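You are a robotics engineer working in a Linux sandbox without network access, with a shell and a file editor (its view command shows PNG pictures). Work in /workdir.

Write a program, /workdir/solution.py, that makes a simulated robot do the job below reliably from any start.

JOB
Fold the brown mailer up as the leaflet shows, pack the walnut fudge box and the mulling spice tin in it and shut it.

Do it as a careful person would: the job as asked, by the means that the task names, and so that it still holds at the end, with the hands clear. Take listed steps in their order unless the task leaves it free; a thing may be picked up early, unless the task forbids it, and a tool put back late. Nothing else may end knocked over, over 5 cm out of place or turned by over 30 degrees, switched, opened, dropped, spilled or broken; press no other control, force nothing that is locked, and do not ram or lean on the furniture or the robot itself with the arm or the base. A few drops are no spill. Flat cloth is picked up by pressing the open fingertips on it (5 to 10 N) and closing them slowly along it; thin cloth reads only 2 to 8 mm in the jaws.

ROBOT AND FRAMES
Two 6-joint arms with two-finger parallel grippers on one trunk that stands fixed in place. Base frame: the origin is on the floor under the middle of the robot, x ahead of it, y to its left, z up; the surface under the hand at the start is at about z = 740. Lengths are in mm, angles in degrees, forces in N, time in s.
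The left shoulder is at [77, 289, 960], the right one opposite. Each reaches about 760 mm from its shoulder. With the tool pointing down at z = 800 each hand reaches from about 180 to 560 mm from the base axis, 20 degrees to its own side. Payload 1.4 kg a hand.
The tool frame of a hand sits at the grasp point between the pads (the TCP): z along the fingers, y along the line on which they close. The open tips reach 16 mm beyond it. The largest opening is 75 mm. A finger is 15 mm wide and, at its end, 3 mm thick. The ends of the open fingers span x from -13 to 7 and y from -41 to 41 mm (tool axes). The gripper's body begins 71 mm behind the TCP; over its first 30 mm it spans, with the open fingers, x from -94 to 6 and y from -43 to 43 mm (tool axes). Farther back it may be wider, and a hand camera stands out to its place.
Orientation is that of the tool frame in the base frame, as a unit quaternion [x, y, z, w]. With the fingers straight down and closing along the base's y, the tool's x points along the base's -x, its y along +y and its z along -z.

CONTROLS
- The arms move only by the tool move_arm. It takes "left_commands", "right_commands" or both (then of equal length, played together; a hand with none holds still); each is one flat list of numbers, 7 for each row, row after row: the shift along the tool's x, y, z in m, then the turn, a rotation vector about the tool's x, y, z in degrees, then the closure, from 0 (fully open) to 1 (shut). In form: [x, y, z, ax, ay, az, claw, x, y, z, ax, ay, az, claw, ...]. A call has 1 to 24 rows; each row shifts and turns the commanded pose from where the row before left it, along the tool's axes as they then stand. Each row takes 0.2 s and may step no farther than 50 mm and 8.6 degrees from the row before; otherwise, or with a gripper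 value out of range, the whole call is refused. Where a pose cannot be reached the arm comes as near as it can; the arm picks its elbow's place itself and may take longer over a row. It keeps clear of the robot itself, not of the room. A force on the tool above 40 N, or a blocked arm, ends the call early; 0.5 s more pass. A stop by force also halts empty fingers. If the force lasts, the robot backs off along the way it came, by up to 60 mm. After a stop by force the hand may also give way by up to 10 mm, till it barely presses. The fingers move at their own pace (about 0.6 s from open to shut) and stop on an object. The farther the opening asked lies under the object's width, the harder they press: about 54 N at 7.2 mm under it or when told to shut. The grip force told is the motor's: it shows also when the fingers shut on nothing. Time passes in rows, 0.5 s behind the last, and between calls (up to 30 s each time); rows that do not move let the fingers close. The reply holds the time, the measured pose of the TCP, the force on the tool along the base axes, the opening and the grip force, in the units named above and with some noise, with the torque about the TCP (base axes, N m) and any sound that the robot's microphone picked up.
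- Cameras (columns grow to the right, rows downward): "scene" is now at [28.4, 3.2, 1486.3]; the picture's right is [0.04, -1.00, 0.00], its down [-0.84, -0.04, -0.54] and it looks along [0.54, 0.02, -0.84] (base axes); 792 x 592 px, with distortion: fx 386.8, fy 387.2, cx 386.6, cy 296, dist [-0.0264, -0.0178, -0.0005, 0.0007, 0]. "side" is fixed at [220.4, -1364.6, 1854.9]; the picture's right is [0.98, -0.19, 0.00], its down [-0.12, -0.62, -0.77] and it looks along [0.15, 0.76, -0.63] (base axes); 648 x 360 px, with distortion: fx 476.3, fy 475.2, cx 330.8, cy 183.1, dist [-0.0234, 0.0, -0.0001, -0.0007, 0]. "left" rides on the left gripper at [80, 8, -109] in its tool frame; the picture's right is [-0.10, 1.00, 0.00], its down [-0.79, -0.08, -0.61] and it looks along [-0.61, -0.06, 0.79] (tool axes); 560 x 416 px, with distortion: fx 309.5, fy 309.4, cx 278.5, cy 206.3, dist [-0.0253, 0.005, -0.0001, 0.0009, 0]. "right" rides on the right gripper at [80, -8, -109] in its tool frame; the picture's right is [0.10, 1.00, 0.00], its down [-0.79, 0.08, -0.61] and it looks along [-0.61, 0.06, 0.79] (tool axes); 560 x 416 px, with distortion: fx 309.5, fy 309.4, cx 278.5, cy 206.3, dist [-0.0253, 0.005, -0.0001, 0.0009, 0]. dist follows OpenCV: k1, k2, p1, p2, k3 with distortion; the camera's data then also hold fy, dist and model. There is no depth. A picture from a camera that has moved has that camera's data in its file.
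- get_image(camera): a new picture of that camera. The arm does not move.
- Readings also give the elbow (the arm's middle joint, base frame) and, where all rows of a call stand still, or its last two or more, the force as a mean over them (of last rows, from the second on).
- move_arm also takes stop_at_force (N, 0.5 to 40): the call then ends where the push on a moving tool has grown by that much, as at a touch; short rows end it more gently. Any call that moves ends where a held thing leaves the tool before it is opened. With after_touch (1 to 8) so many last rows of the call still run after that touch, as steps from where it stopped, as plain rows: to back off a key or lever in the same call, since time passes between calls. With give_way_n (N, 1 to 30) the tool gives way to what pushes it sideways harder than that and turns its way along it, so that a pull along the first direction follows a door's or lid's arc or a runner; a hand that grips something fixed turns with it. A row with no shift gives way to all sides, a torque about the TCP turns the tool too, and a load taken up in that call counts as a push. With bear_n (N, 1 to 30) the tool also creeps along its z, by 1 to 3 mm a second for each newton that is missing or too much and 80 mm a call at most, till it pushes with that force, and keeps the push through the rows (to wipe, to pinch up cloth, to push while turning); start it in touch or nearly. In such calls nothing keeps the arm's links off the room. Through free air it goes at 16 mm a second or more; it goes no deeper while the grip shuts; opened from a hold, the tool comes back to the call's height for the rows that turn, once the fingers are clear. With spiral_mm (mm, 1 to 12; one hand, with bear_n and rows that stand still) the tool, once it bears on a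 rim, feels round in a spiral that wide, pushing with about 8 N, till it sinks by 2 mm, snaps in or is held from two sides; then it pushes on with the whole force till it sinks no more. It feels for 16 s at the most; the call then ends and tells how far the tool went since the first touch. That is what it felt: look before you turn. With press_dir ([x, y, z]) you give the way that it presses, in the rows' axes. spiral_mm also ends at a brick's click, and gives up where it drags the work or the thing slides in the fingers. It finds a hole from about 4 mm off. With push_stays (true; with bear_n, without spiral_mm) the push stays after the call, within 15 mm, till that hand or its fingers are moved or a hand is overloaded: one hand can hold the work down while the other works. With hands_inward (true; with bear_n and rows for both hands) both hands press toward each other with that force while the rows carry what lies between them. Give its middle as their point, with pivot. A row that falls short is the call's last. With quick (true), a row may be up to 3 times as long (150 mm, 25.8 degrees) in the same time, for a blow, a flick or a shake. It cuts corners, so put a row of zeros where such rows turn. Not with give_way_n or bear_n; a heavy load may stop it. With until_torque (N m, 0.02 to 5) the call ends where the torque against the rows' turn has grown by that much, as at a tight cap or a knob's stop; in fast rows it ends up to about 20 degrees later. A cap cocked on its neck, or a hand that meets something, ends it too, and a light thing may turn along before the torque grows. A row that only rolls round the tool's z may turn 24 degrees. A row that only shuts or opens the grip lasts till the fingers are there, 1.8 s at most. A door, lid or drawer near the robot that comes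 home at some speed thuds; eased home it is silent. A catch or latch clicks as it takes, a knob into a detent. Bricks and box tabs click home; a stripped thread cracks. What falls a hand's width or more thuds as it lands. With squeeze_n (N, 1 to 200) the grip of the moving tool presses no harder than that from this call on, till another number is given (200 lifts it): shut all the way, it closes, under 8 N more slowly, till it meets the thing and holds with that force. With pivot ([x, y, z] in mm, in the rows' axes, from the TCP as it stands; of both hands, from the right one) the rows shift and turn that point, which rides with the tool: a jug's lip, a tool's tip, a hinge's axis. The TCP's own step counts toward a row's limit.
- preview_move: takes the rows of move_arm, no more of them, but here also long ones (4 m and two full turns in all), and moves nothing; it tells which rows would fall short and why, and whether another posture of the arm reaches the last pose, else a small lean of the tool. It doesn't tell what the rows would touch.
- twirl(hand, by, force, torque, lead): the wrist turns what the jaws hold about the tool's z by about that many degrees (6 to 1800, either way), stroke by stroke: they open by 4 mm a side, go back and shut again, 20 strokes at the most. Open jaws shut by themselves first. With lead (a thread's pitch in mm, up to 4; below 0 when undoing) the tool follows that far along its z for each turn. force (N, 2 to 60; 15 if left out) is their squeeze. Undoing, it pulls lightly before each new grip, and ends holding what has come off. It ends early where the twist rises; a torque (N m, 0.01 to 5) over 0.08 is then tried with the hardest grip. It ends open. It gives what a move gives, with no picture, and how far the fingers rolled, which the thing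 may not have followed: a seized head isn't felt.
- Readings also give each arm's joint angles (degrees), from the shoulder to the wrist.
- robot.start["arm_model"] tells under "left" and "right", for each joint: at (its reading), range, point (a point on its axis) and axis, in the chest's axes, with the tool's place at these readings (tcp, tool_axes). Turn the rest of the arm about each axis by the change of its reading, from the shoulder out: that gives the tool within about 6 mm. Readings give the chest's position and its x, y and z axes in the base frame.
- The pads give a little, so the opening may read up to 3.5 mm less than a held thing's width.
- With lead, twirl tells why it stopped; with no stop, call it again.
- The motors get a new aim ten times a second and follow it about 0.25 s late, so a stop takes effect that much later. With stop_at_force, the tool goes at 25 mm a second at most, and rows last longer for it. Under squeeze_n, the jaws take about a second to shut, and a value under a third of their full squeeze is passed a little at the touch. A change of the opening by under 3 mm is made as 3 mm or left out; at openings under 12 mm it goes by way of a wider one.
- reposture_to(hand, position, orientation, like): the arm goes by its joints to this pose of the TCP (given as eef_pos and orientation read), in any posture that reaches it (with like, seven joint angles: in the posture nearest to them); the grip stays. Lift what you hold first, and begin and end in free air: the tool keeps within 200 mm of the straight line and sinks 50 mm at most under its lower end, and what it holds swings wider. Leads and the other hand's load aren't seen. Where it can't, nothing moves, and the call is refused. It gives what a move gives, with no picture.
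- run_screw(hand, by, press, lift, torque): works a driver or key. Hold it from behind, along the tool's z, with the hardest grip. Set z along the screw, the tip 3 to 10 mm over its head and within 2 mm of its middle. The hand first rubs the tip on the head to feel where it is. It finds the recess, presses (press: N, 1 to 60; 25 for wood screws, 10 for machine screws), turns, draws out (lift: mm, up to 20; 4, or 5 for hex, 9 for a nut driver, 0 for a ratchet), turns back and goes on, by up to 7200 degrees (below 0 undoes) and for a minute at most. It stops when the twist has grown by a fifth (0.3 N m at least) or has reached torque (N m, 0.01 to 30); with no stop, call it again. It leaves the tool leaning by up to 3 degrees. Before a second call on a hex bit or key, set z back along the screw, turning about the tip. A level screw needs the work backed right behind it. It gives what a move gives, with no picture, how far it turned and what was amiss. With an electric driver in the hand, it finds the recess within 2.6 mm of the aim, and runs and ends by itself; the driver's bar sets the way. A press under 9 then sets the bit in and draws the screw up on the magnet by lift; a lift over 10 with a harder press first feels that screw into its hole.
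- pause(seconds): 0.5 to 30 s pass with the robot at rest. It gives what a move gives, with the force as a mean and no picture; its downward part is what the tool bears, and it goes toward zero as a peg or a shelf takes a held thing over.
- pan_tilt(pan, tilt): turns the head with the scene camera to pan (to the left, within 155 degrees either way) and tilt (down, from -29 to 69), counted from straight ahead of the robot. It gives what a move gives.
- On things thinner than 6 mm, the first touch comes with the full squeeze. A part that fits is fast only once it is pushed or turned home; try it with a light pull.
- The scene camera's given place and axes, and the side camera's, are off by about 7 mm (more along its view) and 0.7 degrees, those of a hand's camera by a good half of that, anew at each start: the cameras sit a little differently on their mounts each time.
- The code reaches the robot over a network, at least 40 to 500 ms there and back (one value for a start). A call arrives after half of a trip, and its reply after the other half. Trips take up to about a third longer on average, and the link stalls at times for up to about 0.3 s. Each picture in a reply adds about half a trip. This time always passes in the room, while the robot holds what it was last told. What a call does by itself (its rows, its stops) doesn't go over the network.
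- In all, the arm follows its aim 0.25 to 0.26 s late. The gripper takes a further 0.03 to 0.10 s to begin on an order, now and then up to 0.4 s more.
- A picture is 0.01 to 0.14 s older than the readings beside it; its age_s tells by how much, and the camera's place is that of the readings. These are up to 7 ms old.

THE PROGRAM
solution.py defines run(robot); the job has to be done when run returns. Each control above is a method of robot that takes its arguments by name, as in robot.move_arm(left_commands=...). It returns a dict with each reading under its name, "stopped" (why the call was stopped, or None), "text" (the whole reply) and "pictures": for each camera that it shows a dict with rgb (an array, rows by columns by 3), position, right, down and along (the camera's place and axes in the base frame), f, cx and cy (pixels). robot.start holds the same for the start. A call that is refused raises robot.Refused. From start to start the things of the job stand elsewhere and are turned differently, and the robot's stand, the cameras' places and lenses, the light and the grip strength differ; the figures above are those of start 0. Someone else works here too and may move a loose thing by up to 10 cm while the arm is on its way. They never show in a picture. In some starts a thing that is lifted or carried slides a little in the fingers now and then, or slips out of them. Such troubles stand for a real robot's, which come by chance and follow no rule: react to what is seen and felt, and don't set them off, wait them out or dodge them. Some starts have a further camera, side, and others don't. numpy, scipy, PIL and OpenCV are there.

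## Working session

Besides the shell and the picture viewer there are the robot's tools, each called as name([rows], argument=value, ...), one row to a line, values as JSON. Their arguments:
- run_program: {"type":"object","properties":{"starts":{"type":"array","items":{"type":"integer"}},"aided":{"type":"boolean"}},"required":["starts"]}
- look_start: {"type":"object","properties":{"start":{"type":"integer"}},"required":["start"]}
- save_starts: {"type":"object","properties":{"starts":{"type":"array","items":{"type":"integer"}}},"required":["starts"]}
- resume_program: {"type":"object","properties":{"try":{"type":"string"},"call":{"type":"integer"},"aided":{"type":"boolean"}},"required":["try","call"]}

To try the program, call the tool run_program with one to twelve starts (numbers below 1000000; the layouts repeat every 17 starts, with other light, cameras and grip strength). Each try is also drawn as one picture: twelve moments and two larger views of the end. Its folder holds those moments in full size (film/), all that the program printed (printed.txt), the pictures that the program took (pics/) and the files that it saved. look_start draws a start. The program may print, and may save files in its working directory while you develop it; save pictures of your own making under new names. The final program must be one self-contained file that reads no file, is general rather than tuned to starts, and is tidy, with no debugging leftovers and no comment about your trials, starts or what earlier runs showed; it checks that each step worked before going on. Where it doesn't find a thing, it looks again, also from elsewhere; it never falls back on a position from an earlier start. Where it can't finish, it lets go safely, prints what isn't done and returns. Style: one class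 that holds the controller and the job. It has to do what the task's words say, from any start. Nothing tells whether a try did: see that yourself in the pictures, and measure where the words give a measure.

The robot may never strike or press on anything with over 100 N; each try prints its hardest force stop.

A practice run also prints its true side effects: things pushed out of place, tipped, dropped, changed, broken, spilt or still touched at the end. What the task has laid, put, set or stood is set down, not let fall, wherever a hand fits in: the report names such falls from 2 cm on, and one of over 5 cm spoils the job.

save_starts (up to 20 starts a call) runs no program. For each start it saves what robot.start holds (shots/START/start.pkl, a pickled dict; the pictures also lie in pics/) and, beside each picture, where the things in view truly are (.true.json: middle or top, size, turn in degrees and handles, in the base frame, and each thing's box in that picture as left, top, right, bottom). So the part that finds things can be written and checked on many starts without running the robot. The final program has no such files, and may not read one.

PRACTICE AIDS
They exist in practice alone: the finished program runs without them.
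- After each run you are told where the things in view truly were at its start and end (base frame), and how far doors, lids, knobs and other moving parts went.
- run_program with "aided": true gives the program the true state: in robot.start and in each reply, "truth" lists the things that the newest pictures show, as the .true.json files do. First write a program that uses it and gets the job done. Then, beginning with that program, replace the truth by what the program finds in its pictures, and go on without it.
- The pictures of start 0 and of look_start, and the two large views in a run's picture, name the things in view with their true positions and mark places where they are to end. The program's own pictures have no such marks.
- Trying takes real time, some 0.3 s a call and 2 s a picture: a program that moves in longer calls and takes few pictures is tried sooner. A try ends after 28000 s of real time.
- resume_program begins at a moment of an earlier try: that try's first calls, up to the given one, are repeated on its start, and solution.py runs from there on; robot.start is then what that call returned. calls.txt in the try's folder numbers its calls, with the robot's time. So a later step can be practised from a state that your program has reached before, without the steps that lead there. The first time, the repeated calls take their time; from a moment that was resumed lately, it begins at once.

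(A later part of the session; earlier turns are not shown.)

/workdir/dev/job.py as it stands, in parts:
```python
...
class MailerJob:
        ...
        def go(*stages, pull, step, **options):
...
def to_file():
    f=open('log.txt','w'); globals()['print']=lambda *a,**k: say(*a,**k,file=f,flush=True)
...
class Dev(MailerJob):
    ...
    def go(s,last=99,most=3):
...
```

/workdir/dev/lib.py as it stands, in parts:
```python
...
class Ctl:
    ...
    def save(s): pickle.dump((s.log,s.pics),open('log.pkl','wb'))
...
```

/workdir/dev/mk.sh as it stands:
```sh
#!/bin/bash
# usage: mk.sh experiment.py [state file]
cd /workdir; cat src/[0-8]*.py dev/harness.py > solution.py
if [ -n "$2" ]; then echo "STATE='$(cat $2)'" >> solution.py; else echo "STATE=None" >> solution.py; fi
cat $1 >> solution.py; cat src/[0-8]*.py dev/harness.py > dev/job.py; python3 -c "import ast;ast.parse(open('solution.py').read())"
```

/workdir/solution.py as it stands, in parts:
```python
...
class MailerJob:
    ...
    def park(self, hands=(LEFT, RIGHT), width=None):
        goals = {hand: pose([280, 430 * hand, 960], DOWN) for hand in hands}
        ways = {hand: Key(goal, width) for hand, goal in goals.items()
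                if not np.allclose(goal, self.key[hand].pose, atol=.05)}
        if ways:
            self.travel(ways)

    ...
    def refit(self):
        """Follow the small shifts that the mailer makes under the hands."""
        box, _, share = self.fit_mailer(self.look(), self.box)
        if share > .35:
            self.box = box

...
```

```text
truly, at the end (base frame, mm): brown mailer middle [404.0, -2.0, 741.0], turned -91.0 degrees; walnut fudge box middle [414.0, -3.0, 753.0], turned -91.0 degrees; brown mailer inside top [408.0, -2.0, 743.0], turned -91.0 degrees; mulling spice tin middle [413.0, -4.0, 772.0], turned 89.0 degrees; teal t-shirt middle [556.0, -579.0, 774.0], its own corners (two of the hem, then the upper outer ends) [[556.0, -648.0, 742.0], [557.0, -591.0, 741.0], [650.0, -551.0, 741.0], [475.0, -638.0, 745.0]], the middle of its top edge [562.0, -488.0, 741.0], 21% lying open; brown mailer right wall top middle [402.0, -97.0, 804.0], turned to 92.1 degrees (shut 90.0, open 0.0); brown mailer right front ear middle [369.0, -96.0, 772.0], turned to 89.5 degrees (shut 90.0, open 0.0); brown mailer left wall top middle [405.0, 93.0, 804.0], turned to 92.8 degrees (shut 90.0, open 0.0); brown mailer right outer wall middle [402.0, -100.0, 773.0], turned to 89.6 degrees (shut 90.0, open 0.0); brown mailer left front ear middle [372.0, 94.0, 772.0], turned to 89.5 degrees (shut 90.0, open 0.0); brown mailer right inner wall middle [402.0, -93.0, 773.0], turned to 87.3 degrees (shut 90.0, open 0.0); brown mailer right lid wing middle [403.0, -87.0, 779.0], turned to 93.3 degrees (shut 90.0, open 0.0); brown mailer left outer wall middle [405.0, 97.0, 773.0], turned to 89.6 degrees (shut 90.0, open 0.0); brown mailer left inner wall middle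 [405.0, 90.0, 773.0], turned to 86.6 degrees (shut 90.0, open 0.0); brown mailer right back ear middle [434.0, -97.0, 771.0], turned to 89.5 degrees (shut 90.0, open 0.0); brown mailer left lid wing middle [405.0, 83.0, 779.0], turned to 94.9 degrees (shut 90.0, open 0.0)
truly, parts that move: brown mailer right wall top turns from 90 (shut) to 0 (open) degrees: 0 at the start, 0 to 93.4 on the way, 92.1 at the end; brown mailer right outer wall turns from 90 (shut) to 0 (open) degrees: -0 at the start, -0.2 to 90.5 on the way, 89.6 at the end; brown mailer right inner wall turns from 90 (shut) to 0 (open) degrees: 0 at the start, 0 to 110 on the way, 87.3 at the end; brown mailer right front ear turns from 90 (shut) to 0 (open) degrees: -0 at the start, -8.7 to 159 on the way, 89.5 at the end; brown mailer right back ear turns from 90 (shut) to 0 (open) degrees: 0 at the start, -1.2 to 153.3 on the way, 89.5 at the end; brown mailer left front ear turns from 90 (shut) to 0 (open) degrees: -0 at the start, -12.3 to 160.7 on the way, 89.5 at the end; brown mailer left outer wall turns from 90 (shut) to 0 (open) degrees: -0 at the start, -4.5 to 90.4 on the way, 89.6 at the end; brown mailer left wall top turns from 90 (shut) to 0 (open) degrees: 0 at the start, 0 to 99.3 on the way, 92.8 at the end
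The mailer is folded, packed and shut.

start 116: the program ran to its end; ended at 1155 s after 576 calls; force stops 0; side effects: none; picture: runs/080_start116/film.png
truly, at the start (base frame, mm): brown mailer middle [449.0, -8.0, 741.0], turned -80.0 degrees; walnut fudge box middle [451.0, 338.0, 750.0], turned -81.0 degrees; brown mailer inside top [453.0, -7.0, 743.0], turned -80.0 degrees; mulling spice tin middle [464.0, -319.0, 749.0], turned -83.0 degrees; brown mailer right front ear middle [382.0, -142.0, 741.0], turned to -0.0 degrees (shut 90.0, open 0.0); brown mailer left front ear middle [341.0, 97.0, 741.0], turned to -0.0 degrees (shut 90.0, open 0.0); brown mailer right outer wall middle [471.0, -136.0, 741.0], turned to -0.0 degrees (shut 90.0, open 0.0); brown mailer right wall top middle [477.0, -170.0, 741.0], turned to 0.0 degrees (shut 90.0, open 0.0); brown mailer right inner wall middle [483.0, -204.0, 741.0], turned to 0.0 degrees (shut 90.0, open 0.0); brown mailer front wall middle [360.0, -23.0, 741.0], turned to 0.0 degrees (shut 90.0, open 0.0); brown mailer left wall top middle [421.0, 155.0, 741.0], turned to 0.0 degrees (shut 90.0, open 0.0); brown mailer left outer wall middle [427.0, 121.0, 741.0], turned to -0.0 degrees (shut 90.0, open 0.0); brown mailer left inner wall middle [416.0, 189.0, 741.0], turned to 0.0 degrees (shut 90.0, open 0.0); brown mailer right back ear middle [558.0, -112.0, 741.0], turned to 0.0 degrees (shut 90.0, open 0.0); brown mailer left back ear middle [517.0, 127.0, 741.0], turned to 0.0 degrees (shut 90.0, open 0.0); brown mailer back wall middle [539.0, 8.0, 741.0], turned to -0.0 degrees (shut 90.0, open 0.0)
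truly, at the end (base frame, mm): brown mailer middle [404.0, -4.0, 741.0], turned -90.0 degrees; walnut fudge box middle [416.0, -1.0, 753.0], turned -90.0 degrees; brown mailer inside top [408.0, -4.0, 743.0], turned -90.0 degrees; mulling spice tin middle [415.0, -5.0, 772.0], turned -91.0 degrees; brown mailer left wall top middle [404.0, 91.0, 804.0], turned to 92.8 degrees (shut 90.0, open 0.0); brown mailer right wall top middle [404.0, -99.0, 805.0], turned to 88.2 degrees (shut 90.0, open 0.0); brown mailer left front ear middle [371.0, 91.0, 772.0], turned to 89.5 degrees (shut 90.0, open 0.0); brown mailer right front ear middle [371.0, -99.0, 772.0], turned to 89.6 degrees (shut 90.0, open 0.0); brown mailer left outer wall middle [404.0, 95.0, 773.0], turned to 89.6 degrees (shut 90.0, open 0.0); brown mailer right outer wall middle [404.0, -102.0, 773.0], turned to 89.6 degrees (shut 90.0, open 0.0); brown mailer left inner wall middle [404.0, 87.0, 773.0], turned to 86.5 degrees (shut 90.0, open 0.0); brown mailer right inner wall middle [404.0, -95.0, 774.0], turned to 91.1 degrees (shut 90.0, open 0.0); brown mailer left lid wing middle [404.0, 80.0, 779.0], turned to 98.8 degrees (shut 90.0, open 0.0); brown mailer right lid wing middle [405.0, -90.0, 779.0], turned to 92.2 degrees (shut 90.0, open 0.0); brown mailer left back ear middle [436.0, 91.0, 771.0], turned to 89.5 degrees (shut 90.0, open 0.0); brown mailer right back ear middle [437.0, -99.0, 771.0], turned to 89.5 degrees (shut 90.0, open 0.0)
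truly, parts that move: brown mailer right front ear turns from 90 (shut) to 0 (open) degrees: -0 at the start, -8.1 to 161.5 on the way, 89.6 at the end; brown mailer left front ear turns from 90 (shut) to 0 (open) degrees: -0 at the start, -11.3 to 156.1 on the way, 89.5 at the end; brown mailer right outer wall turns from 90 (shut) to 0 (open) degrees: -0 at the start, -1.4 to 90.5 on the way, 89.6 at the end; brown mailer right wall top turns from 90 (shut) to 0 (open) degrees: 0 at the start, 0 to 89.4 on the way, 88.2 at the end; brown mailer right inner wall turns from 90 (shut) to 0 (open) degrees: 0 at the start, 0 to 109.1 on the way, 91.1 at the end; brown mailer front wall turns from 90 (shut) to 0 (open) degrees: 0 at the start, 0 to 140.2 on the way, 89.2 at the end; brown mailer left wall top turns from 90 (shut) to 0 (open) degrees: 0 at the start, 0 to 99.5 on the way, 92.8 at the end; brown mailer left outer wall turns from 90 (shut) to 0 (open) degrees: -0 at the start, -0 to 90.4 on the way, 89.6 at the end
raise the back wall: a wall does not come off the table
The mailer is folded, packed and shut.

start 117: the program ran to its end; ended at 494 s after 273 calls; force stops 0; side effects: none; picture: runs/080_start117/film.png
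truly, at the start (base frame, mm): brown mailer middle [282.0, -49.0, 741.0], turned -109.0 degrees; walnut fudge box middle [312.0, 255.0, 750.0], turned -90.0 degrees; brown mailer inside top [285.0, -51.0, 743.0], turned -109.0 degrees; mulling spice tin middle [316.0, -357.0, 749.0], turned -82.0 degrees; brown mailer right back ear middle [326.0, -193.0, 741.0], turned to 0.0 degrees (shut 90.0, open 0.0); brown mailer right lid wing middle [415.0, -213.0, 741.0], turned to 0.0 degrees (shut 90.0, open 0.0); brown mailer right wall top middle [227.0, -205.0, 741.0], turned to 0.0 degrees (shut 90.0, open 0.0); brown mailer right outer wall middle [239.0, -172.0, 741.0], turned to -0.0 degrees (shut 90.0, open 0.0); brown mailer right inner wall middle [216.0, -237.0, 741.0], turned to 0.0 degrees (shut 90.0, open 0.0); brown mailer left wall top middle [336.0, 106.0, 741.0], turned to 0.0 degrees (shut 90.0, open 0.0); brown mailer left outer wall middle [324.0, 73.0, 741.0], turned to -0.0 degrees (shut 90.0, open 0.0); brown mailer left inner wall middle [347.0, 139.0, 741.0], turned to 0.0 degrees (shut 90.0, open 0.0); brown mailer left front ear middle [237.0, 94.0, 741.0], turned to -0.0 degrees (shut 90.0, open 0.0); brown mailer left back ear middle [406.0, 36.0, 741.0], turned to 0.0 degrees (shut 90.0, open 0.0); brown mailer back wall middle [367.0, -79.0, 741.0], turned to -0.0 degrees (shut 90.0, open 0.0); brown mailer lid middle [451.0, -109.0, 741.0], turned to -0.0 degrees (shut 90.0, open 0.0)
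truly, at the end (base frame, mm): brown mailer middle [328.0, -10.0, 741.0], turned -90.0 degrees; walnut fudge box middle [364.0, 395.0, 750.0], turned 0.0 degrees; brown mailer inside top [332.0, -10.0, 743.0], turned -90.0 degrees; mulling spice tin middle [316.0, -357.0, 749.0], turned -82.0 degrees; brown mailer right inner wall middle [329.0, -209.0, 742.0], turned to 0.7 degrees (shut 90.0, open 0.0); brown mailer right wall top middle [329.0, -175.0, 742.0], turned to 0.9 degrees (shut 90.0, open 0.0); brown mailer left inner wall middle [328.0, 189.0, 742.0], turned to 0.7 degrees (shut 90.0, open 0.0); brown mailer right outer wall middle [329.0, -140.0, 742.0], turned to 0.0 degrees (shut 90.0, open 0.0); brown mailer right lid wing middle [438.0, -120.0, 852.0], turned to -9.3 degrees (shut 90.0, open 0.0); brown mailer right front ear middle [240.0, -132.0, 744.0], turned to -0.2 degrees (shut 90.0, open 0.0); brown mailer left wall top middle [328.0, 155.0, 742.0], turned to 0.9 degrees (shut 90.0, open 0.0); teal t-shirt middle [506.0, -629.0, 774.0], its own corners (two of the hem, then the upper outer ends) [[506.0, -698.0, 742.0], [507.0, -641.0, 741.0], [600.0, -601.0, 741.0], [425.0, -688.0, 745.0]], the middle of its top edge [512.0, -538.0, 741.0], 21% lying open; brown mailer right back ear middle [400.0, -131.0, 769.0], turned to -0.5 degrees (shut 90.0, open 0.0); brown mailer left lid wing middle [438.0, 100.0, 851.0], turned to -9.9 degrees (shut 90.0, open 0.0); brown mailer left outer wall middle [328.0, 120.0, 742.0], turned to 0.0 degrees (shut 90.0, open 0.0); brown mailer left back ear middle [397.0, 111.0, 770.0], turned to 4.9 degrees (shut 90.0, open 0.0)
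truly, parts that move: brown mailer right back ear turns from 90 (shut) to 0 (open) degrees: 0 at the start, -6.4 to 10.7 on the way, -0.5 at the end; brown mailer right lid wing turns from 90 (shut) to 0 (open) degrees: 0 at the start, -23.1 to 0 on the way, -9.3 at the end; brown mailer right wall top turns from 90 (shut) to 0 (open) degrees: 0 at the start, 0 to 1.2 on the way, 0.9 at the end; brown mailer right outer wall turns from 90 (shut) to 0 (open) degrees: -0 at the start, -2 to 1 on the way, 0 at the end; brown mailer right inner wall turns from 90 (shut) to 0 (open) degrees: 0 at the start, 0 to 0.7 on the way, 0.7 at the end; brown mailer left wall top turns from 90 (shut) to 0 (open) degrees: 0 at the start, 0 to 1.9 on the way, 0.9 at the end; brown mailer left outer wall turns from 90 (shut) to 0 (open) degrees: -0 at the start, -2.6 to 0.5 on the way, 0 at the end; brown mailer left inner wall turns from 90 (shut) to 0 (open) degrees: 0 at the start, 0 to 0.7 on the way, 0.7 at the end
raise the front wall: a move was cut short (out of reach)
raise the front wall: a move was cut short (out of reach)
raise the front wall: a move was cut short (out of reach)
raise the front wall: a move was cut short (out of reach)
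raise the front wall: a move was cut short (out of reach)
Stopped, because it did not work in 5 tries. Not done: raise the front wall, fold the left ears in, fold the right ears in, lock the right side wall, lock the left side wall, press the side walls home, pack the walnut fudge box, pack the mulling spice tin, fold the tuck flap, fold the left wing, fold the right wing, shut the lid.

start 118: the program ran to its end; ended at 389 s after 227 calls; force stops 0; side effects: gift box front is still touched; gift box left front ear is still touched; picture: runs/080_start118/film.png
truly, at the start (base frame, mm): brown mailer middle [333.0, 18.0, 741.0], turned -67.0 degrees; walnut fudge box middle [362.0, 380.0, 750.0], turned -79.0 degrees; brown mailer inside top [337.0, 20.0, 743.0], turned -67.0 degrees; mulling spice tin middle [371.0, -276.0, 749.0], turned -96.0 degrees; brown mailer right front ear middle [298.0, -128.0, 741.0], turned to -0.0 degrees (shut 90.0, open 0.0); brown mailer right outer wall middle [384.0, -101.0, 741.0], turned to -0.0 degrees (shut 90.0, open 0.0); brown mailer right wall top middle [397.0, -134.0, 741.0], turned to 0.0 degrees (shut 90.0, open 0.0); brown mailer right inner wall middle [411.0, -165.0, 741.0], turned to 0.0 degrees (shut 90.0, open 0.0); brown mailer front wall middle [250.0, -17.0, 741.0], turned to 0.0 degrees (shut 90.0, open 0.0); brown mailer left outer wall middle [283.0, 138.0, 741.0], turned to -0.0 degrees (shut 90.0, open 0.0); brown mailer left wall top middle [270.0, 170.0, 741.0], turned to 0.0 degrees (shut 90.0, open 0.0); brown mailer left back ear middle [369.0, 165.0, 741.0], turned to 0.0 degrees (shut 90.0, open 0.0); brown mailer left inner wall middle [256.0, 202.0, 741.0],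 turned to 0.0 degrees (shut 90.0, open 0.0); brown mailer right back ear middle [463.0, -59.0, 741.0], turned to 0.0 degrees (shut 90.0, open 0.0); brown mailer left front ear middle [204.0, 96.0, 741.0], turned to -0.0 degrees (shut 90.0, open 0.0); brown mailer back wall middle [417.0, 54.0, 741.0], turned to -0.0 degrees (shut 90.0, open 0.0)
truly, at the end (base frame, mm): brown mailer middle [270.0, 16.0, 820.0], turned -62.0 degrees; walnut fudge box middle [362.0, 380.0, 750.0], turned -79.0 degrees; brown mailer inside top [273.0, 18.0, 820.0], turned -62.0 degrees; mulling spice tin middle [364.0, -389.0, 749.0], turned 3.0 degrees; brown mailer left inner wall middle [178.0, 190.0, 854.0], turned to 0.5 degrees (shut 90.0, open 0.0); brown mailer left lid wing middle [369.0, 201.0, 793.0], turned to -0.7 degrees (shut 90.0, open 0.0); brown mailer left back ear middle [288.0, 166.0, 816.0], turned to 0.7 degrees (shut 90.0, open 0.0); brown mailer left wall top middle [194.0, 160.0, 847.0], turned to 0.7 degrees (shut 90.0, open 0.0); brown mailer left outer wall middle [210.0, 130.0, 841.0], turned to 0.6 degrees (shut 90.0, open 0.0); brown mailer right front ear middle [252.0, -133.0, 826.0], turned to 1.0 degrees (shut 90.0, open 0.0); brown mailer right inner wall middle [362.0, -157.0, 788.0], turned to 1.0 degrees (shut 90.0, open 0.0); teal t-shirt middle [556.0, -529.0, 774.0], its own corners (two of the hem, then the upper outer ends) [[556.0, -598.0, 742.0], [557.0, -541.0, 741.0], [650.0, -501.0, 741.0], [475.0, -588.0, 745.0]], the middle of its top edge [562.0, -438.0, 741.0], 21% lying open; brown mailer right wall top middle [346.0, -127.0, 793.0], turned to 0.9 degrees (shut 90.0, open 0.0); brown mailer right outer wall middle [330.0, -97.0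, 798.0], turned to -0.4 degrees (shut 90.0, open 0.0); brown mailer left front ear middle [140.0, 78.0, 865.0], turned to 0.5 degrees (shut 90.0, open 0.0); brown mailer lid middle [420.0, 104.0, 776.0], turned to 2.0 degrees (shut 90.0, open 0.0)
truly, parts that move: brown mailer right front ear turns from 90 (shut) to 0 (open) degrees: -0 at the start, -0 to 1 on the way, 1 at the end; brown mailer right outer wall turns from 90 (shut) to 0 (open) degrees: -0 at the start, -0.4 to 4.7 on the way, -0.4 at the end; brown mailer right wall top turns from 90 (shut) to 0 (open) degrees: 0 at the start, 0 to 2.1 on the way, 0.9 at the end; brown mailer right inner wall turns from 90 (shut) to 0 (open) degrees: 0 at the start, 0 to 1.8 on the way, 1 at the end; brown mailer front wall turns from 90 (shut) to 0 (open) degrees: 0 at the start, 0 to 0.6 on the way, 0.6 at the end; brown mailer left outer wall turns from 90 (shut) to 0 (open) degrees: -0 at the start, -13.6 to 2.5 on the way, 0.6 at the end; brown mailer left wall top turns from 90 (shut) to 0 (open) degrees: 0 at the start, 0 to 0.7 on the way, 0.7 at the end; brown mailer left back ear turns from 90 (shut) to 0 (open) degrees: 0 at the start, -11.3 to 7.4 on the way, 0.7 at the end
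raise the back wall: a wall does not come off the table
Stopped, because the mailer is not in sight. Not done: raise the back wall, raise the front wall, fold the left ears in, fold the right ears in, lock the right side wall, lock the left side wall, press the side walls home, pack the walnut fudge box, pack the mulling spice tin, fold the tuck flap, fold the left wing, fold the right wing, shut the lid.
```

```bash
cd /workdir; cp -r src src_080; cp solution.py tmp/solution_080.py
python3 - <<'EOF'
from PIL import Image, ImageDraw
import glob
o=Image.new('RGB',(1500,900))
for r,(s,lo) in enumerate(((118,150),(117,120),(113,170))):
    fs=[f for f in sorted(glob.glob(f'/workdir/runs/080_start{s}/pics/*_scene.png')) if int(f.split('/')[-1][:3])>lo]
    print(s,[f.split('/')[-1][:3] for f in fs][:30])
    pick={118:[1,3,6,9,10],117:[4,6,8,9,10],113:[2,4,6,8,10]}[s]
    for c,i in enumerate(pick):
        if i<len(fs):
            p=Image.open(fs[i]).convert('RGB').crop((260,160,600,500)).resize((300,300)); ImageDraw.Draw(p).text((4,4),f'{s} '+fs[i].split('/')[-1][:3],fill='yellow'); o.paste(p,(c*300,r*300))
o.save('/workdir/tmp/a.png')
EOF
```

```text
118 ['155', '156', '157', '161', '170', '174', '187', '192', '197', '202', '214', '219', '224', '229', '241']
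117 ['134', '135', '136', '137', '156', '157', '158', '162', '171', '175', '187', '203', '207', '212', '224', '238', '242', '255', '259', '270', '274', '286', '290', '302']
113 ['173', '181', '185', '198', '203', '208', '213', '218', '223', '228', '233', '245', '249', '262', '267', '272', '277', '282', '287', '292', '297', '308', '312', '324', '329', '334', '339', '344', '349', '354']
```

View /workdir/tmp/a.png

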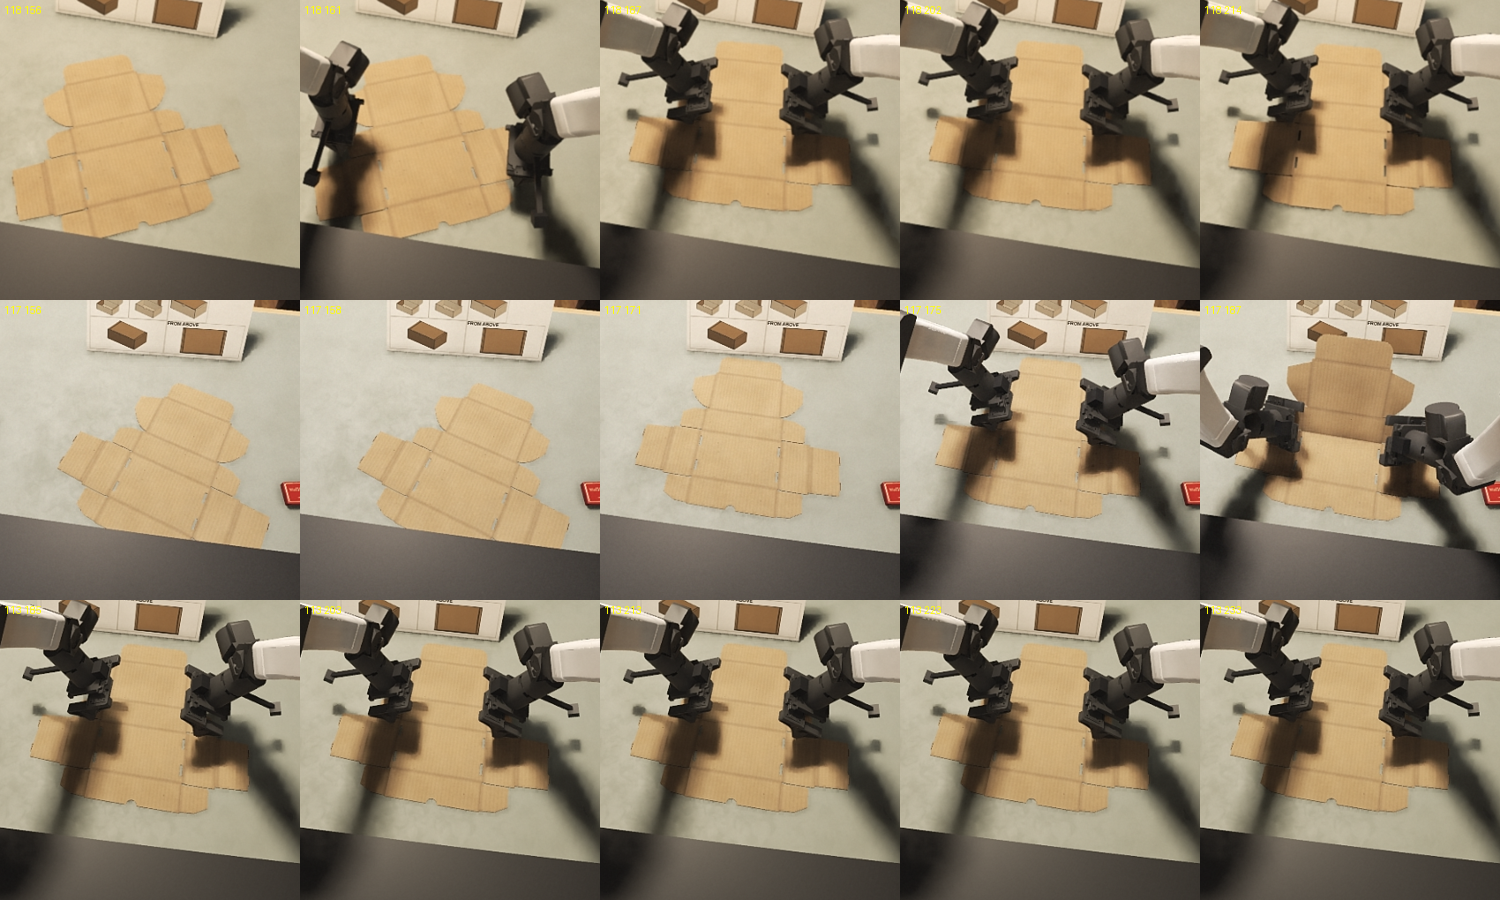

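```bash
cd /workdir; cat > tmp/x.py <<'EOF'
def run(robot):
    to_file(); Dev(robot,STATE).go(6,1)
EOF
dev/mk.sh tmp/x.py
```

```text
(no output)
```

run_program(starts=[112,113,117,118], aided=true)

```text
start 112: the program ran to its end; ended at 212 s after 145 calls; force stops 0; side effects: none; picture: runs/081_start112/film.png
truly, at the start (base frame, mm): brown mailer middle [329.0, 89.0, 741.0], turned -58.0 degrees; walnut fudge box middle [350.0, 386.0, 750.0], turned -91.0 degrees; brown mailer inside top [332.0, 92.0, 743.0], turned -58.0 degrees; mulling spice tin middle [342.0, -267.0, 749.0], turned -98.0 degrees; brown mailer right front ear middle [317.0, -60.0, 741.0], turned to -0.0 degrees (shut 90.0, open 0.0); brown mailer front wall middle [252.0, 42.0, 741.0], turned to 0.0 degrees (shut 90.0, open 0.0); brown mailer right outer wall middle [397.0, -21.0, 741.0], turned to -0.0 degrees (shut 90.0, open 0.0); brown mailer right wall top middle [416.0, -51.0, 741.0], turned to 0.0 degrees (shut 90.0, open 0.0); brown mailer right inner wall middle [434.0, -80.0, 741.0], turned to 0.0 degrees (shut 90.0, open 0.0); brown mailer left front ear middle [189.0, 145.0, 741.0], turned to -0.0 degrees (shut 90.0, open 0.0); brown mailer right back ear middle [468.0, 34.0, 741.0], turned to 0.0 degrees (shut 90.0, open 0.0); brown mailer back wall middle [406.0, 137.0, 741.0], turned to -0.0 degrees (shut 90.0, open 0.0); brown mailer left outer wall middle [260.0, 200.0, 741.0], turned to -0.0 degrees (shut 90.0, open 0.0); brown mailer left wall top middle [242.0, 230.0, 741.0], turned to 0.0 degrees (shut 90.0, open 0.0); brown mailer left back ear middle [341.0, 239.0, 741.0], turned to 0.0 degrees (shut 90.0, open 0.0); brown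 mailer left inner wall middle [224.0, 259.0, 741.0], turned to 0.0 degrees (shut 90.0, open 0.0)
truly, at the end (base frame, mm): brown mailer middle [372.0, 21.0, 742.0], turned -82.0 degrees; walnut fudge box middle [350.0, 386.0, 750.0], turned -91.0 degrees; brown mailer inside top [375.0, 22.0, 743.0], turned -82.0 degrees; mulling spice tin middle [368.0, -377.0, 749.0], turned -179.0 degrees; brown mailer left inner wall middle [344.0, 218.0, 742.0], turned to 0.0 degrees (shut 90.0, open 0.0); brown mailer left wall top middle [349.0, 184.0, 742.0], turned to 0.0 degrees (shut 90.0, open 0.0); teal t-shirt middle [556.0, -529.0, 774.0], its own corners (two of the hem, then the upper outer ends) [[556.0, -598.0, 742.0], [557.0, -541.0, 741.0], [650.0, -501.0, 741.0], [475.0, -588.0, 745.0]], the middle of its top edge [562.0, -438.0, 741.0], 21% lying open; brown mailer right inner wall middle [399.0, -176.0, 742.0], turned to -0.0 degrees (shut 90.0, open 0.0); brown mailer left outer wall middle [354.0, 150.0, 742.0], turned to -0.0 degrees (shut 90.0, open 0.0); brown mailer right wall top middle [394.0, -142.0, 742.0], turned to 0.1 degrees (shut 90.0, open 0.0); brown mailer left front ear middle [267.0, 129.0, 742.0], turned to 0.0 degrees (shut 90.0, open 0.0); brown mailer right front ear middle [300.0, -111.0, 742.0], turned to 0.0 degrees (shut 90.0, open 0.0); brown mailer left back ear middle [443.0, 153.0, 742.0], turned to 0.2 degrees (shut 90.0, open 0.0); brown mailer right outer wall middle [389.0, -108.0, 742.0], turned to -0.0 degrees (shut 90.0, open 0.0); brown mailer left lid wing middle [535.0, 155.0, 742.0], turned to 0.0 degrees (shut 90.0, open 0.0); brown mailer right back ear middle [476.0, -87.0, 742.0], turned to 0.0 degrees (shut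 90.0, open 0.0)
truly, parts that move: brown mailer right front ear turns from 90 (shut) to 0 (open) degrees: -0 at the start, -0 to 0.1 on the way, 0 at the end; brown mailer front wall turns from 90 (shut) to 0 (open) degrees: 0 at the start, 0 to 0 on the way, 0 at the end; brown mailer right outer wall turns from 90 (shut) to 0 (open) degrees: -0 at the start, -0 to 0.1 on the way, -0 at the end; brown mailer right wall top turns from 90 (shut) to 0 (open) degrees: 0 at the start, 0 to 0.1 on the way, 0.1 at the end; brown mailer right inner wall turns from 90 (shut) to 0 (open) degrees: 0 at the start, 0 to 0 on the way, -0 at the end; brown mailer left front ear turns from 90 (shut) to 0 (open) degrees: -0 at the start, -0 to -0 on the way, 0 at the end; brown mailer right back ear turns from 90 (shut) to 0 (open) degrees: 0 at the start, 0 to 0 on the way, 0 at the end; brown mailer back wall turns from 90 (shut) to 0 (open) degrees: -0 at the start, -0 to -0 on the way, -0 at the end
LOG  done 3 t 211.4

start 113: the program ran to its end; ended at 217 s after 147 calls; force stops 0; side effects: none; picture: runs/081_start113/film.png
truly, at the start (base frame, mm): brown mailer middle [319.0, 28.0, 741.0], turned -129.0 degrees; walnut fudge box middle [363.0, 383.0, 750.0], turned -102.0 degrees; brown mailer inside top [322.0, 26.0, 743.0], turned -129.0 degrees; mulling spice tin middle [357.0, -271.0, 749.0], turned -78.0 degrees; brown mailer left front ear middle [326.0, 178.0, 741.0], turned to -0.0 degrees (shut 90.0, open 0.0); brown mailer right outer wall middle [237.0, -73.0, 741.0], turned to -0.0 degrees (shut 90.0, open 0.0); brown mailer right wall top middle [215.0, -100.0, 741.0], turned to 0.0 degrees (shut 90.0, open 0.0); brown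 mailer right back ear middle [312.0, -122.0, 741.0], turned to 0.0 degrees (shut 90.0, open 0.0); brown mailer right inner wall middle [194.0, -127.0, 741.0], turned to 0.0 degrees (shut 90.0, open 0.0); brown mailer left wall top middle [423.0, 156.0, 741.0], turned to 0.0 degrees (shut 90.0, open 0.0); brown mailer left outer wall middle [401.0, 129.0, 741.0], turned to -0.0 degrees (shut 90.0, open 0.0); brown mailer left inner wall middle [444.0, 183.0, 741.0], turned to 0.0 degrees (shut 90.0, open 0.0); brown mailer right front ear middle [174.0, -10.0, 741.0], turned to -0.0 degrees (shut 90.0, open 0.0); brown mailer back wall middle [390.0, -29.0, 741.0], turned to -0.0 degrees (shut 90.0, open 0.0); brown mailer front wall middle [249.0, 85.0, 741.0], turned to 0.0 degrees (shut 90.0, open 0.0); brown mailer right lid wing middle [390.0, -171.0, 741.0], turned to 0.0 degrees (shut 90.0, open 0.0)
truly, at the end (base frame, mm): brown mailer middle [367.0, 10.0, 742.0], turned -104.0 degrees; walnut fudge box middle [363.0, 383.0, 750.0], turned -102.0 degrees; brown mailer inside top [371.0, 9.0, 743.0], turned -104.0 degrees; mulling spice tin middle [356.0, -384.0, 749.0], turned -1.0 degrees; brown mailer right inner wall middle [317.0, -183.0, 742.0], turned to 0.0 degrees (shut 90.0, open 0.0); brown mailer left inner wall middle [416.0, 203.0, 742.0], turned to -0.0 degrees (shut 90.0, open 0.0); teal t-shirt middle [556.0, -529.0, 774.0], its own corners (two of the hem, then the upper outer ends) [[556.0, -598.0, 742.0], [557.0, -541.0, 741.0], [650.0, -501.0, 741.0], [475.0, -588.0, 745.0]], the middle of its top edge [562.0, -438.0, 741.0], 21% lying open; brown mailer right wall top middle [326.0, -150.0, 742.0], turned to 0.0 degrees (shut 90.0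, open 0.0); brown mailer left front ear middle [310.0, 149.0, 742.0], turned to 0.0 degrees (shut 90.0, open 0.0); brown mailer left wall top middle [407.0, 169.0, 742.0], turned to 0.0 degrees (shut 90.0, open 0.0); brown mailer left outer wall middle [399.0, 136.0, 742.0], turned to -0.0 degrees (shut 90.0, open 0.0); brown mailer right outer wall middle [334.0, -116.0, 742.0], turned to -0.0 degrees (shut 90.0, open 0.0); brown mailer right back ear middle [423.0, -130.0, 742.0], turned to 0.0 degrees (shut 90.0, open 0.0); brown mailer right front ear middle [250.0, -86.0, 742.0], turned to 0.0 degrees (shut 90.0, open 0.0); brown mailer right lid wing middle [514.0, -142.0, 742.0], turned to 0.0 degrees (shut 90.0, open 0.0); brown mailer left back ear middle [483.0, 105.0, 742.0], turned to 0.0 degrees (shut 90.0, open 0.0)
truly, parts that move: brown mailer left front ear turns from 90 (shut) to 0 (open) degrees: -0 at the start, -0 to -0 on the way, 0 at the end; brown mailer right outer wall turns from 90 (shut) to 0 (open) degrees: -0 at the start, -0 to -0 on the way, -0 at the end; brown mailer right wall top turns from 90 (shut) to 0 (open) degrees: 0 at the start, 0 to 0 on the way, 0 at the end; brown mailer right back ear turns from 90 (shut) to 0 (open) degrees: 0 at the start, 0 to 0.4 on the way, 0 at the end; brown mailer right inner wall turns from 90 (shut) to 0 (open) degrees: 0 at the start, 0 to 0 on the way, 0 at the end; brown mailer left wall top turns from 90 (shut) to 0 (open) degrees: 0 at the start, 0 to 0 on the way, 0 at the end; brown mailer left outer wall turns from 90 (shut) to 0 (open) degrees: -0 at the start, -0 to -0 on the way, -0 at the end; brown mailer left inner wall turns from 90 (shut) to 0 (open) degrees: 0 at the start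, 0 to 0 on the way, -0 at the end
LOG  done 3 t 217.2

start 117: the program ran to its end; ended at 200 s after 127 calls; force stops 0; side effects: none; picture: runs/081_start117/film.png
truly, at the start (base frame, mm): brown mailer middle [282.0, -49.0, 741.0], turned -109.0 degrees; walnut fudge box middle [312.0, 255.0, 750.0], turned -90.0 degrees; brown mailer inside top [285.0, -51.0, 743.0], turned -109.0 degrees; mulling spice tin middle [316.0, -357.0, 749.0], turned -82.0 degrees; brown mailer right back ear middle [326.0, -193.0, 741.0], turned to 0.0 degrees (shut 90.0, open 0.0); brown mailer right lid wing middle [415.0, -213.0, 741.0], turned to 0.0 degrees (shut 90.0, open 0.0); brown mailer right wall top middle [227.0, -205.0, 741.0], turned to 0.0 degrees (shut 90.0, open 0.0); brown mailer right outer wall middle [239.0, -172.0, 741.0], turned to -0.0 degrees (shut 90.0, open 0.0); brown mailer right inner wall middle [216.0, -237.0, 741.0], turned to 0.0 degrees (shut 90.0, open 0.0); brown mailer left wall top middle [336.0, 106.0, 741.0], turned to 0.0 degrees (shut 90.0, open 0.0); brown mailer left outer wall middle [324.0, 73.0, 741.0], turned to -0.0 degrees (shut 90.0, open 0.0); brown mailer left inner wall middle [347.0, 139.0, 741.0], turned to 0.0 degrees (shut 90.0, open 0.0); brown mailer left front ear middle [237.0, 94.0, 741.0], turned to -0.0 degrees (shut 90.0, open 0.0); brown mailer left back ear middle [406.0, 36.0, 741.0], turned to 0.0 degrees (shut 90.0, open 0.0); brown mailer back wall middle [367.0, -79.0, 741.0], turned to -0.0 degrees (shut 90.0, open 0.0); brown mailer lid middle [451.0, -109.0, 741.0], turned to -0.0 degrees (shut 90.0, open 0.0)
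truly, at the end (base frame, mm): brown mailer middle [282.0, -49.0, 742.0], turned -109.0 degrees; walnut fudge box middle [402.0, 246.0, 750.0], turned -91.0 degrees; brown mailer inside top [285.0, -51.0, 743.0], turned -109.0 degrees; mulling spice tin middle [316.0, -357.0, 749.0], turned -82.0 degrees; brown mailer right inner wall middle [216.0, -237.0, 742.0], turned to -0.0 degrees (shut 90.0, open 0.0); brown mailer right wall top middle [227.0, -205.0, 742.0], turned to -0.0 degrees (shut 90.0, open 0.0); brown mailer right back ear middle [326.0, -193.0, 742.0], turned to 0.0 degrees (shut 90.0, open 0.0); brown mailer right outer wall middle [239.0, -172.0, 742.0], turned to 0.0 degrees (shut 90.0, open 0.0); brown mailer right lid wing middle [415.0, -213.0, 741.0], turned to -0.0 degrees (shut 90.0, open 0.0); teal t-shirt middle [506.0, -629.0, 774.0], its own corners (two of the hem, then the upper outer ends) [[506.0, -698.0, 742.0], [507.0, -641.0, 741.0], [600.0, -601.0, 741.0], [425.0, -688.0, 745.0]], the middle of its top edge [512.0, -538.0, 741.0], 21% lying open; brown mailer right front ear middle [157.0, -134.0, 742.0], turned to 0.0 degrees (shut 90.0, open 0.0); brown mailer left inner wall middle [347.0, 139.0, 742.0], turned to -0.0 degrees (shut 90.0, open 0.0); brown mailer left wall top middle [336.0, 106.0, 742.0], turned to 0.1 degrees (shut 90.0, open 0.0); brown mailer back wall middle [367.0, -79.0, 742.0], turned to -0.0 degrees (shut 90.0, open 0.0); brown mailer left front ear middle [237.0, 94.0, 742.0], turned to 0.0 degrees (shut 90.0, open 0.0); brown mailer lid middle [451.0, -109.0, 742.0], turned to 0.0 degrees (shut 90.0, open 0.0)
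truly, parts that move: brown mailer right back ear turns from 90 (shut) to 0 (open) degrees: 0 at the start, 0 to 0 on the way, 0 at the end; brown mailer right lid wing turns from 90 (shut) to 0 (open) degrees: 0 at the start, 0 to 0 on the way, -0 at the end; brown mailer right wall top turns from 90 (shut) to 0 (open) degrees: 0 at the start, 0 to 0 on the way, -0 at the end; brown mailer right outer wall turns from 90 (shut) to 0 (open) degrees: -0 at the start, -0 to -0 on the way, 0 at the end; brown mailer right inner wall turns from 90 (shut) to 0 (open) degrees: 0 at the start, 0 to 0 on the way, -0 at the end; brown mailer left wall top turns from 90 (shut) to 0 (open) degrees: 0 at the start, 0 to 0.1 on the way, 0.1 at the end; brown mailer left outer wall turns from 90 (shut) to 0 (open) degrees: -0 at the start, -0 to -0 on the way, 0 at the end; brown mailer left inner wall turns from 90 (shut) to 0 (open) degrees: 0 at the start, 0 to 0 on the way, -0 at the end
LOG  done 2 t 198.8

start 118: the program ran to its end; ended at 418 s after 251 calls; force stops 0; side effects: none; picture: runs/081_start118/film.png
truly, at the start (base frame, mm): brown mailer middle [333.0, 18.0, 741.0], turned -67.0 degrees; walnut fudge box middle [362.0, 380.0, 750.0], turned -79.0 degrees; brown mailer inside top [337.0, 20.0, 743.0], turned -67.0 degrees; mulling spice tin middle [371.0, -276.0, 749.0], turned -96.0 degrees; brown mailer right front ear middle [298.0, -128.0, 741.0], turned to -0.0 degrees (shut 90.0, open 0.0); brown mailer right outer wall middle [384.0, -101.0, 741.0], turned to -0.0 degrees (shut 90.0, open 0.0); brown mailer right wall top middle [397.0, -134.0, 741.0], turned to 0.0 degrees (shut 90.0, open 0.0); brown mailer right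 inner wall middle [411.0, -165.0, 741.0], turned to 0.0 degrees (shut 90.0, open 0.0); brown mailer front wall middle [250.0, -17.0, 741.0], turned to 0.0 degrees (shut 90.0, open 0.0); brown mailer left outer wall middle [283.0, 138.0, 741.0], turned to -0.0 degrees (shut 90.0, open 0.0); brown mailer left wall top middle [270.0, 170.0, 741.0], turned to 0.0 degrees (shut 90.0, open 0.0); brown mailer left back ear middle [369.0, 165.0, 741.0], turned to 0.0 degrees (shut 90.0, open 0.0); brown mailer left inner wall middle [256.0, 202.0, 741.0], turned to 0.0 degrees (shut 90.0, open 0.0); brown mailer right back ear middle [463.0, -59.0, 741.0], turned to 0.0 degrees (shut 90.0, open 0.0); brown mailer left front ear middle [204.0, 96.0, 741.0], turned to -0.0 degrees (shut 90.0, open 0.0); brown mailer back wall middle [417.0, 54.0, 741.0], turned to -0.0 degrees (shut 90.0, open 0.0)
truly, at the end (base frame, mm): brown mailer middle [377.0, -4.0, 741.0], turned -87.0 degrees; walnut fudge box middle [362.0, 380.0, 750.0], turned -79.0 degrees; brown mailer inside top [381.0, -4.0, 743.0], turned -87.0 degrees; mulling spice tin middle [363.0, -390.0, 749.0], turned 2.0 degrees; brown mailer left inner wall middle [367.0, 195.0, 742.0], turned to 0.0 degrees (shut 90.0, open 0.0); brown mailer right inner wall middle [387.0, -203.0, 742.0], turned to 0.0 degrees (shut 90.0, open 0.0); teal t-shirt middle [556.0, -529.0, 774.0], its own corners (two of the hem, then the upper outer ends) [[556.0, -598.0, 742.0], [557.0, -541.0, 741.0], [650.0, -501.0, 741.0], [475.0, -588.0, 745.0]], the middle of its top edge [562.0, -438.0, 741.0], 21% lying open; brown mailer left wall top middle [369.0, 160.0, 742.0], turned to 1.1 degrees (shut 90.0, open 0.0); brown mailer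 right wall top middle [385.0, -169.0, 742.0], turned to 1.0 degrees (shut 90.0, open 0.0); brown mailer right front ear middle [294.0, -130.0, 742.0], turned to 0.3 degrees (shut 90.0, open 0.0); brown mailer left front ear middle [282.0, 113.0, 742.0], turned to 0.7 degrees (shut 90.0, open 0.0); brown mailer left outer wall middle [371.0, 126.0, 742.0], turned to 0.0 degrees (shut 90.0, open 0.0); brown mailer right outer wall middle [383.0, -134.0, 742.0], turned to 0.0 degrees (shut 90.0, open 0.0); brown mailer left lid wing middle [478.0, 111.0, 853.0], turned to -9.5 degrees (shut 90.0, open 0.0); brown mailer left back ear middle [439.0, 120.0, 770.0], turned to 2.3 degrees (shut 90.0, open 0.0); brown mailer right lid wing middle [488.0, -109.0, 853.0], turned to -8.7 degrees (shut 90.0, open 0.0)
truly, parts that move: brown mailer right front ear turns from 90 (shut) to 0 (open) degrees: -0 at the start, -0 to 0.3 on the way, 0.3 at the end; brown mailer right outer wall turns from 90 (shut) to 0 (open) degrees: -0 at the start, -0 to 0.2 on the way, 0 at the end; brown mailer right wall top turns from 90 (shut) to 0 (open) degrees: 0 at the start, 0 to 1 on the way, 1 at the end; brown mailer right inner wall turns from 90 (shut) to 0 (open) degrees: 0 at the start, 0 to 0 on the way, 0 at the end; brown mailer front wall turns from 90 (shut) to 0 (open) degrees: 0 at the start, 0 to 15 on the way, 0 at the end; brown mailer left outer wall turns from 90 (shut) to 0 (open) degrees: -0 at the start, -0.1 to -0 on the way, 0 at the end; brown mailer left wall top turns from 90 (shut) to 0 (open) degrees: 0 at the start, 0 to 1.3 on the way, 1.1 at the end; brown mailer left back ear turns from 90 (shut) to 0 (open) degrees: 0 at the start, -2.2 to 13.3 on the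 way, 2.3 at the end
LOG  done 5 t 417.5
```

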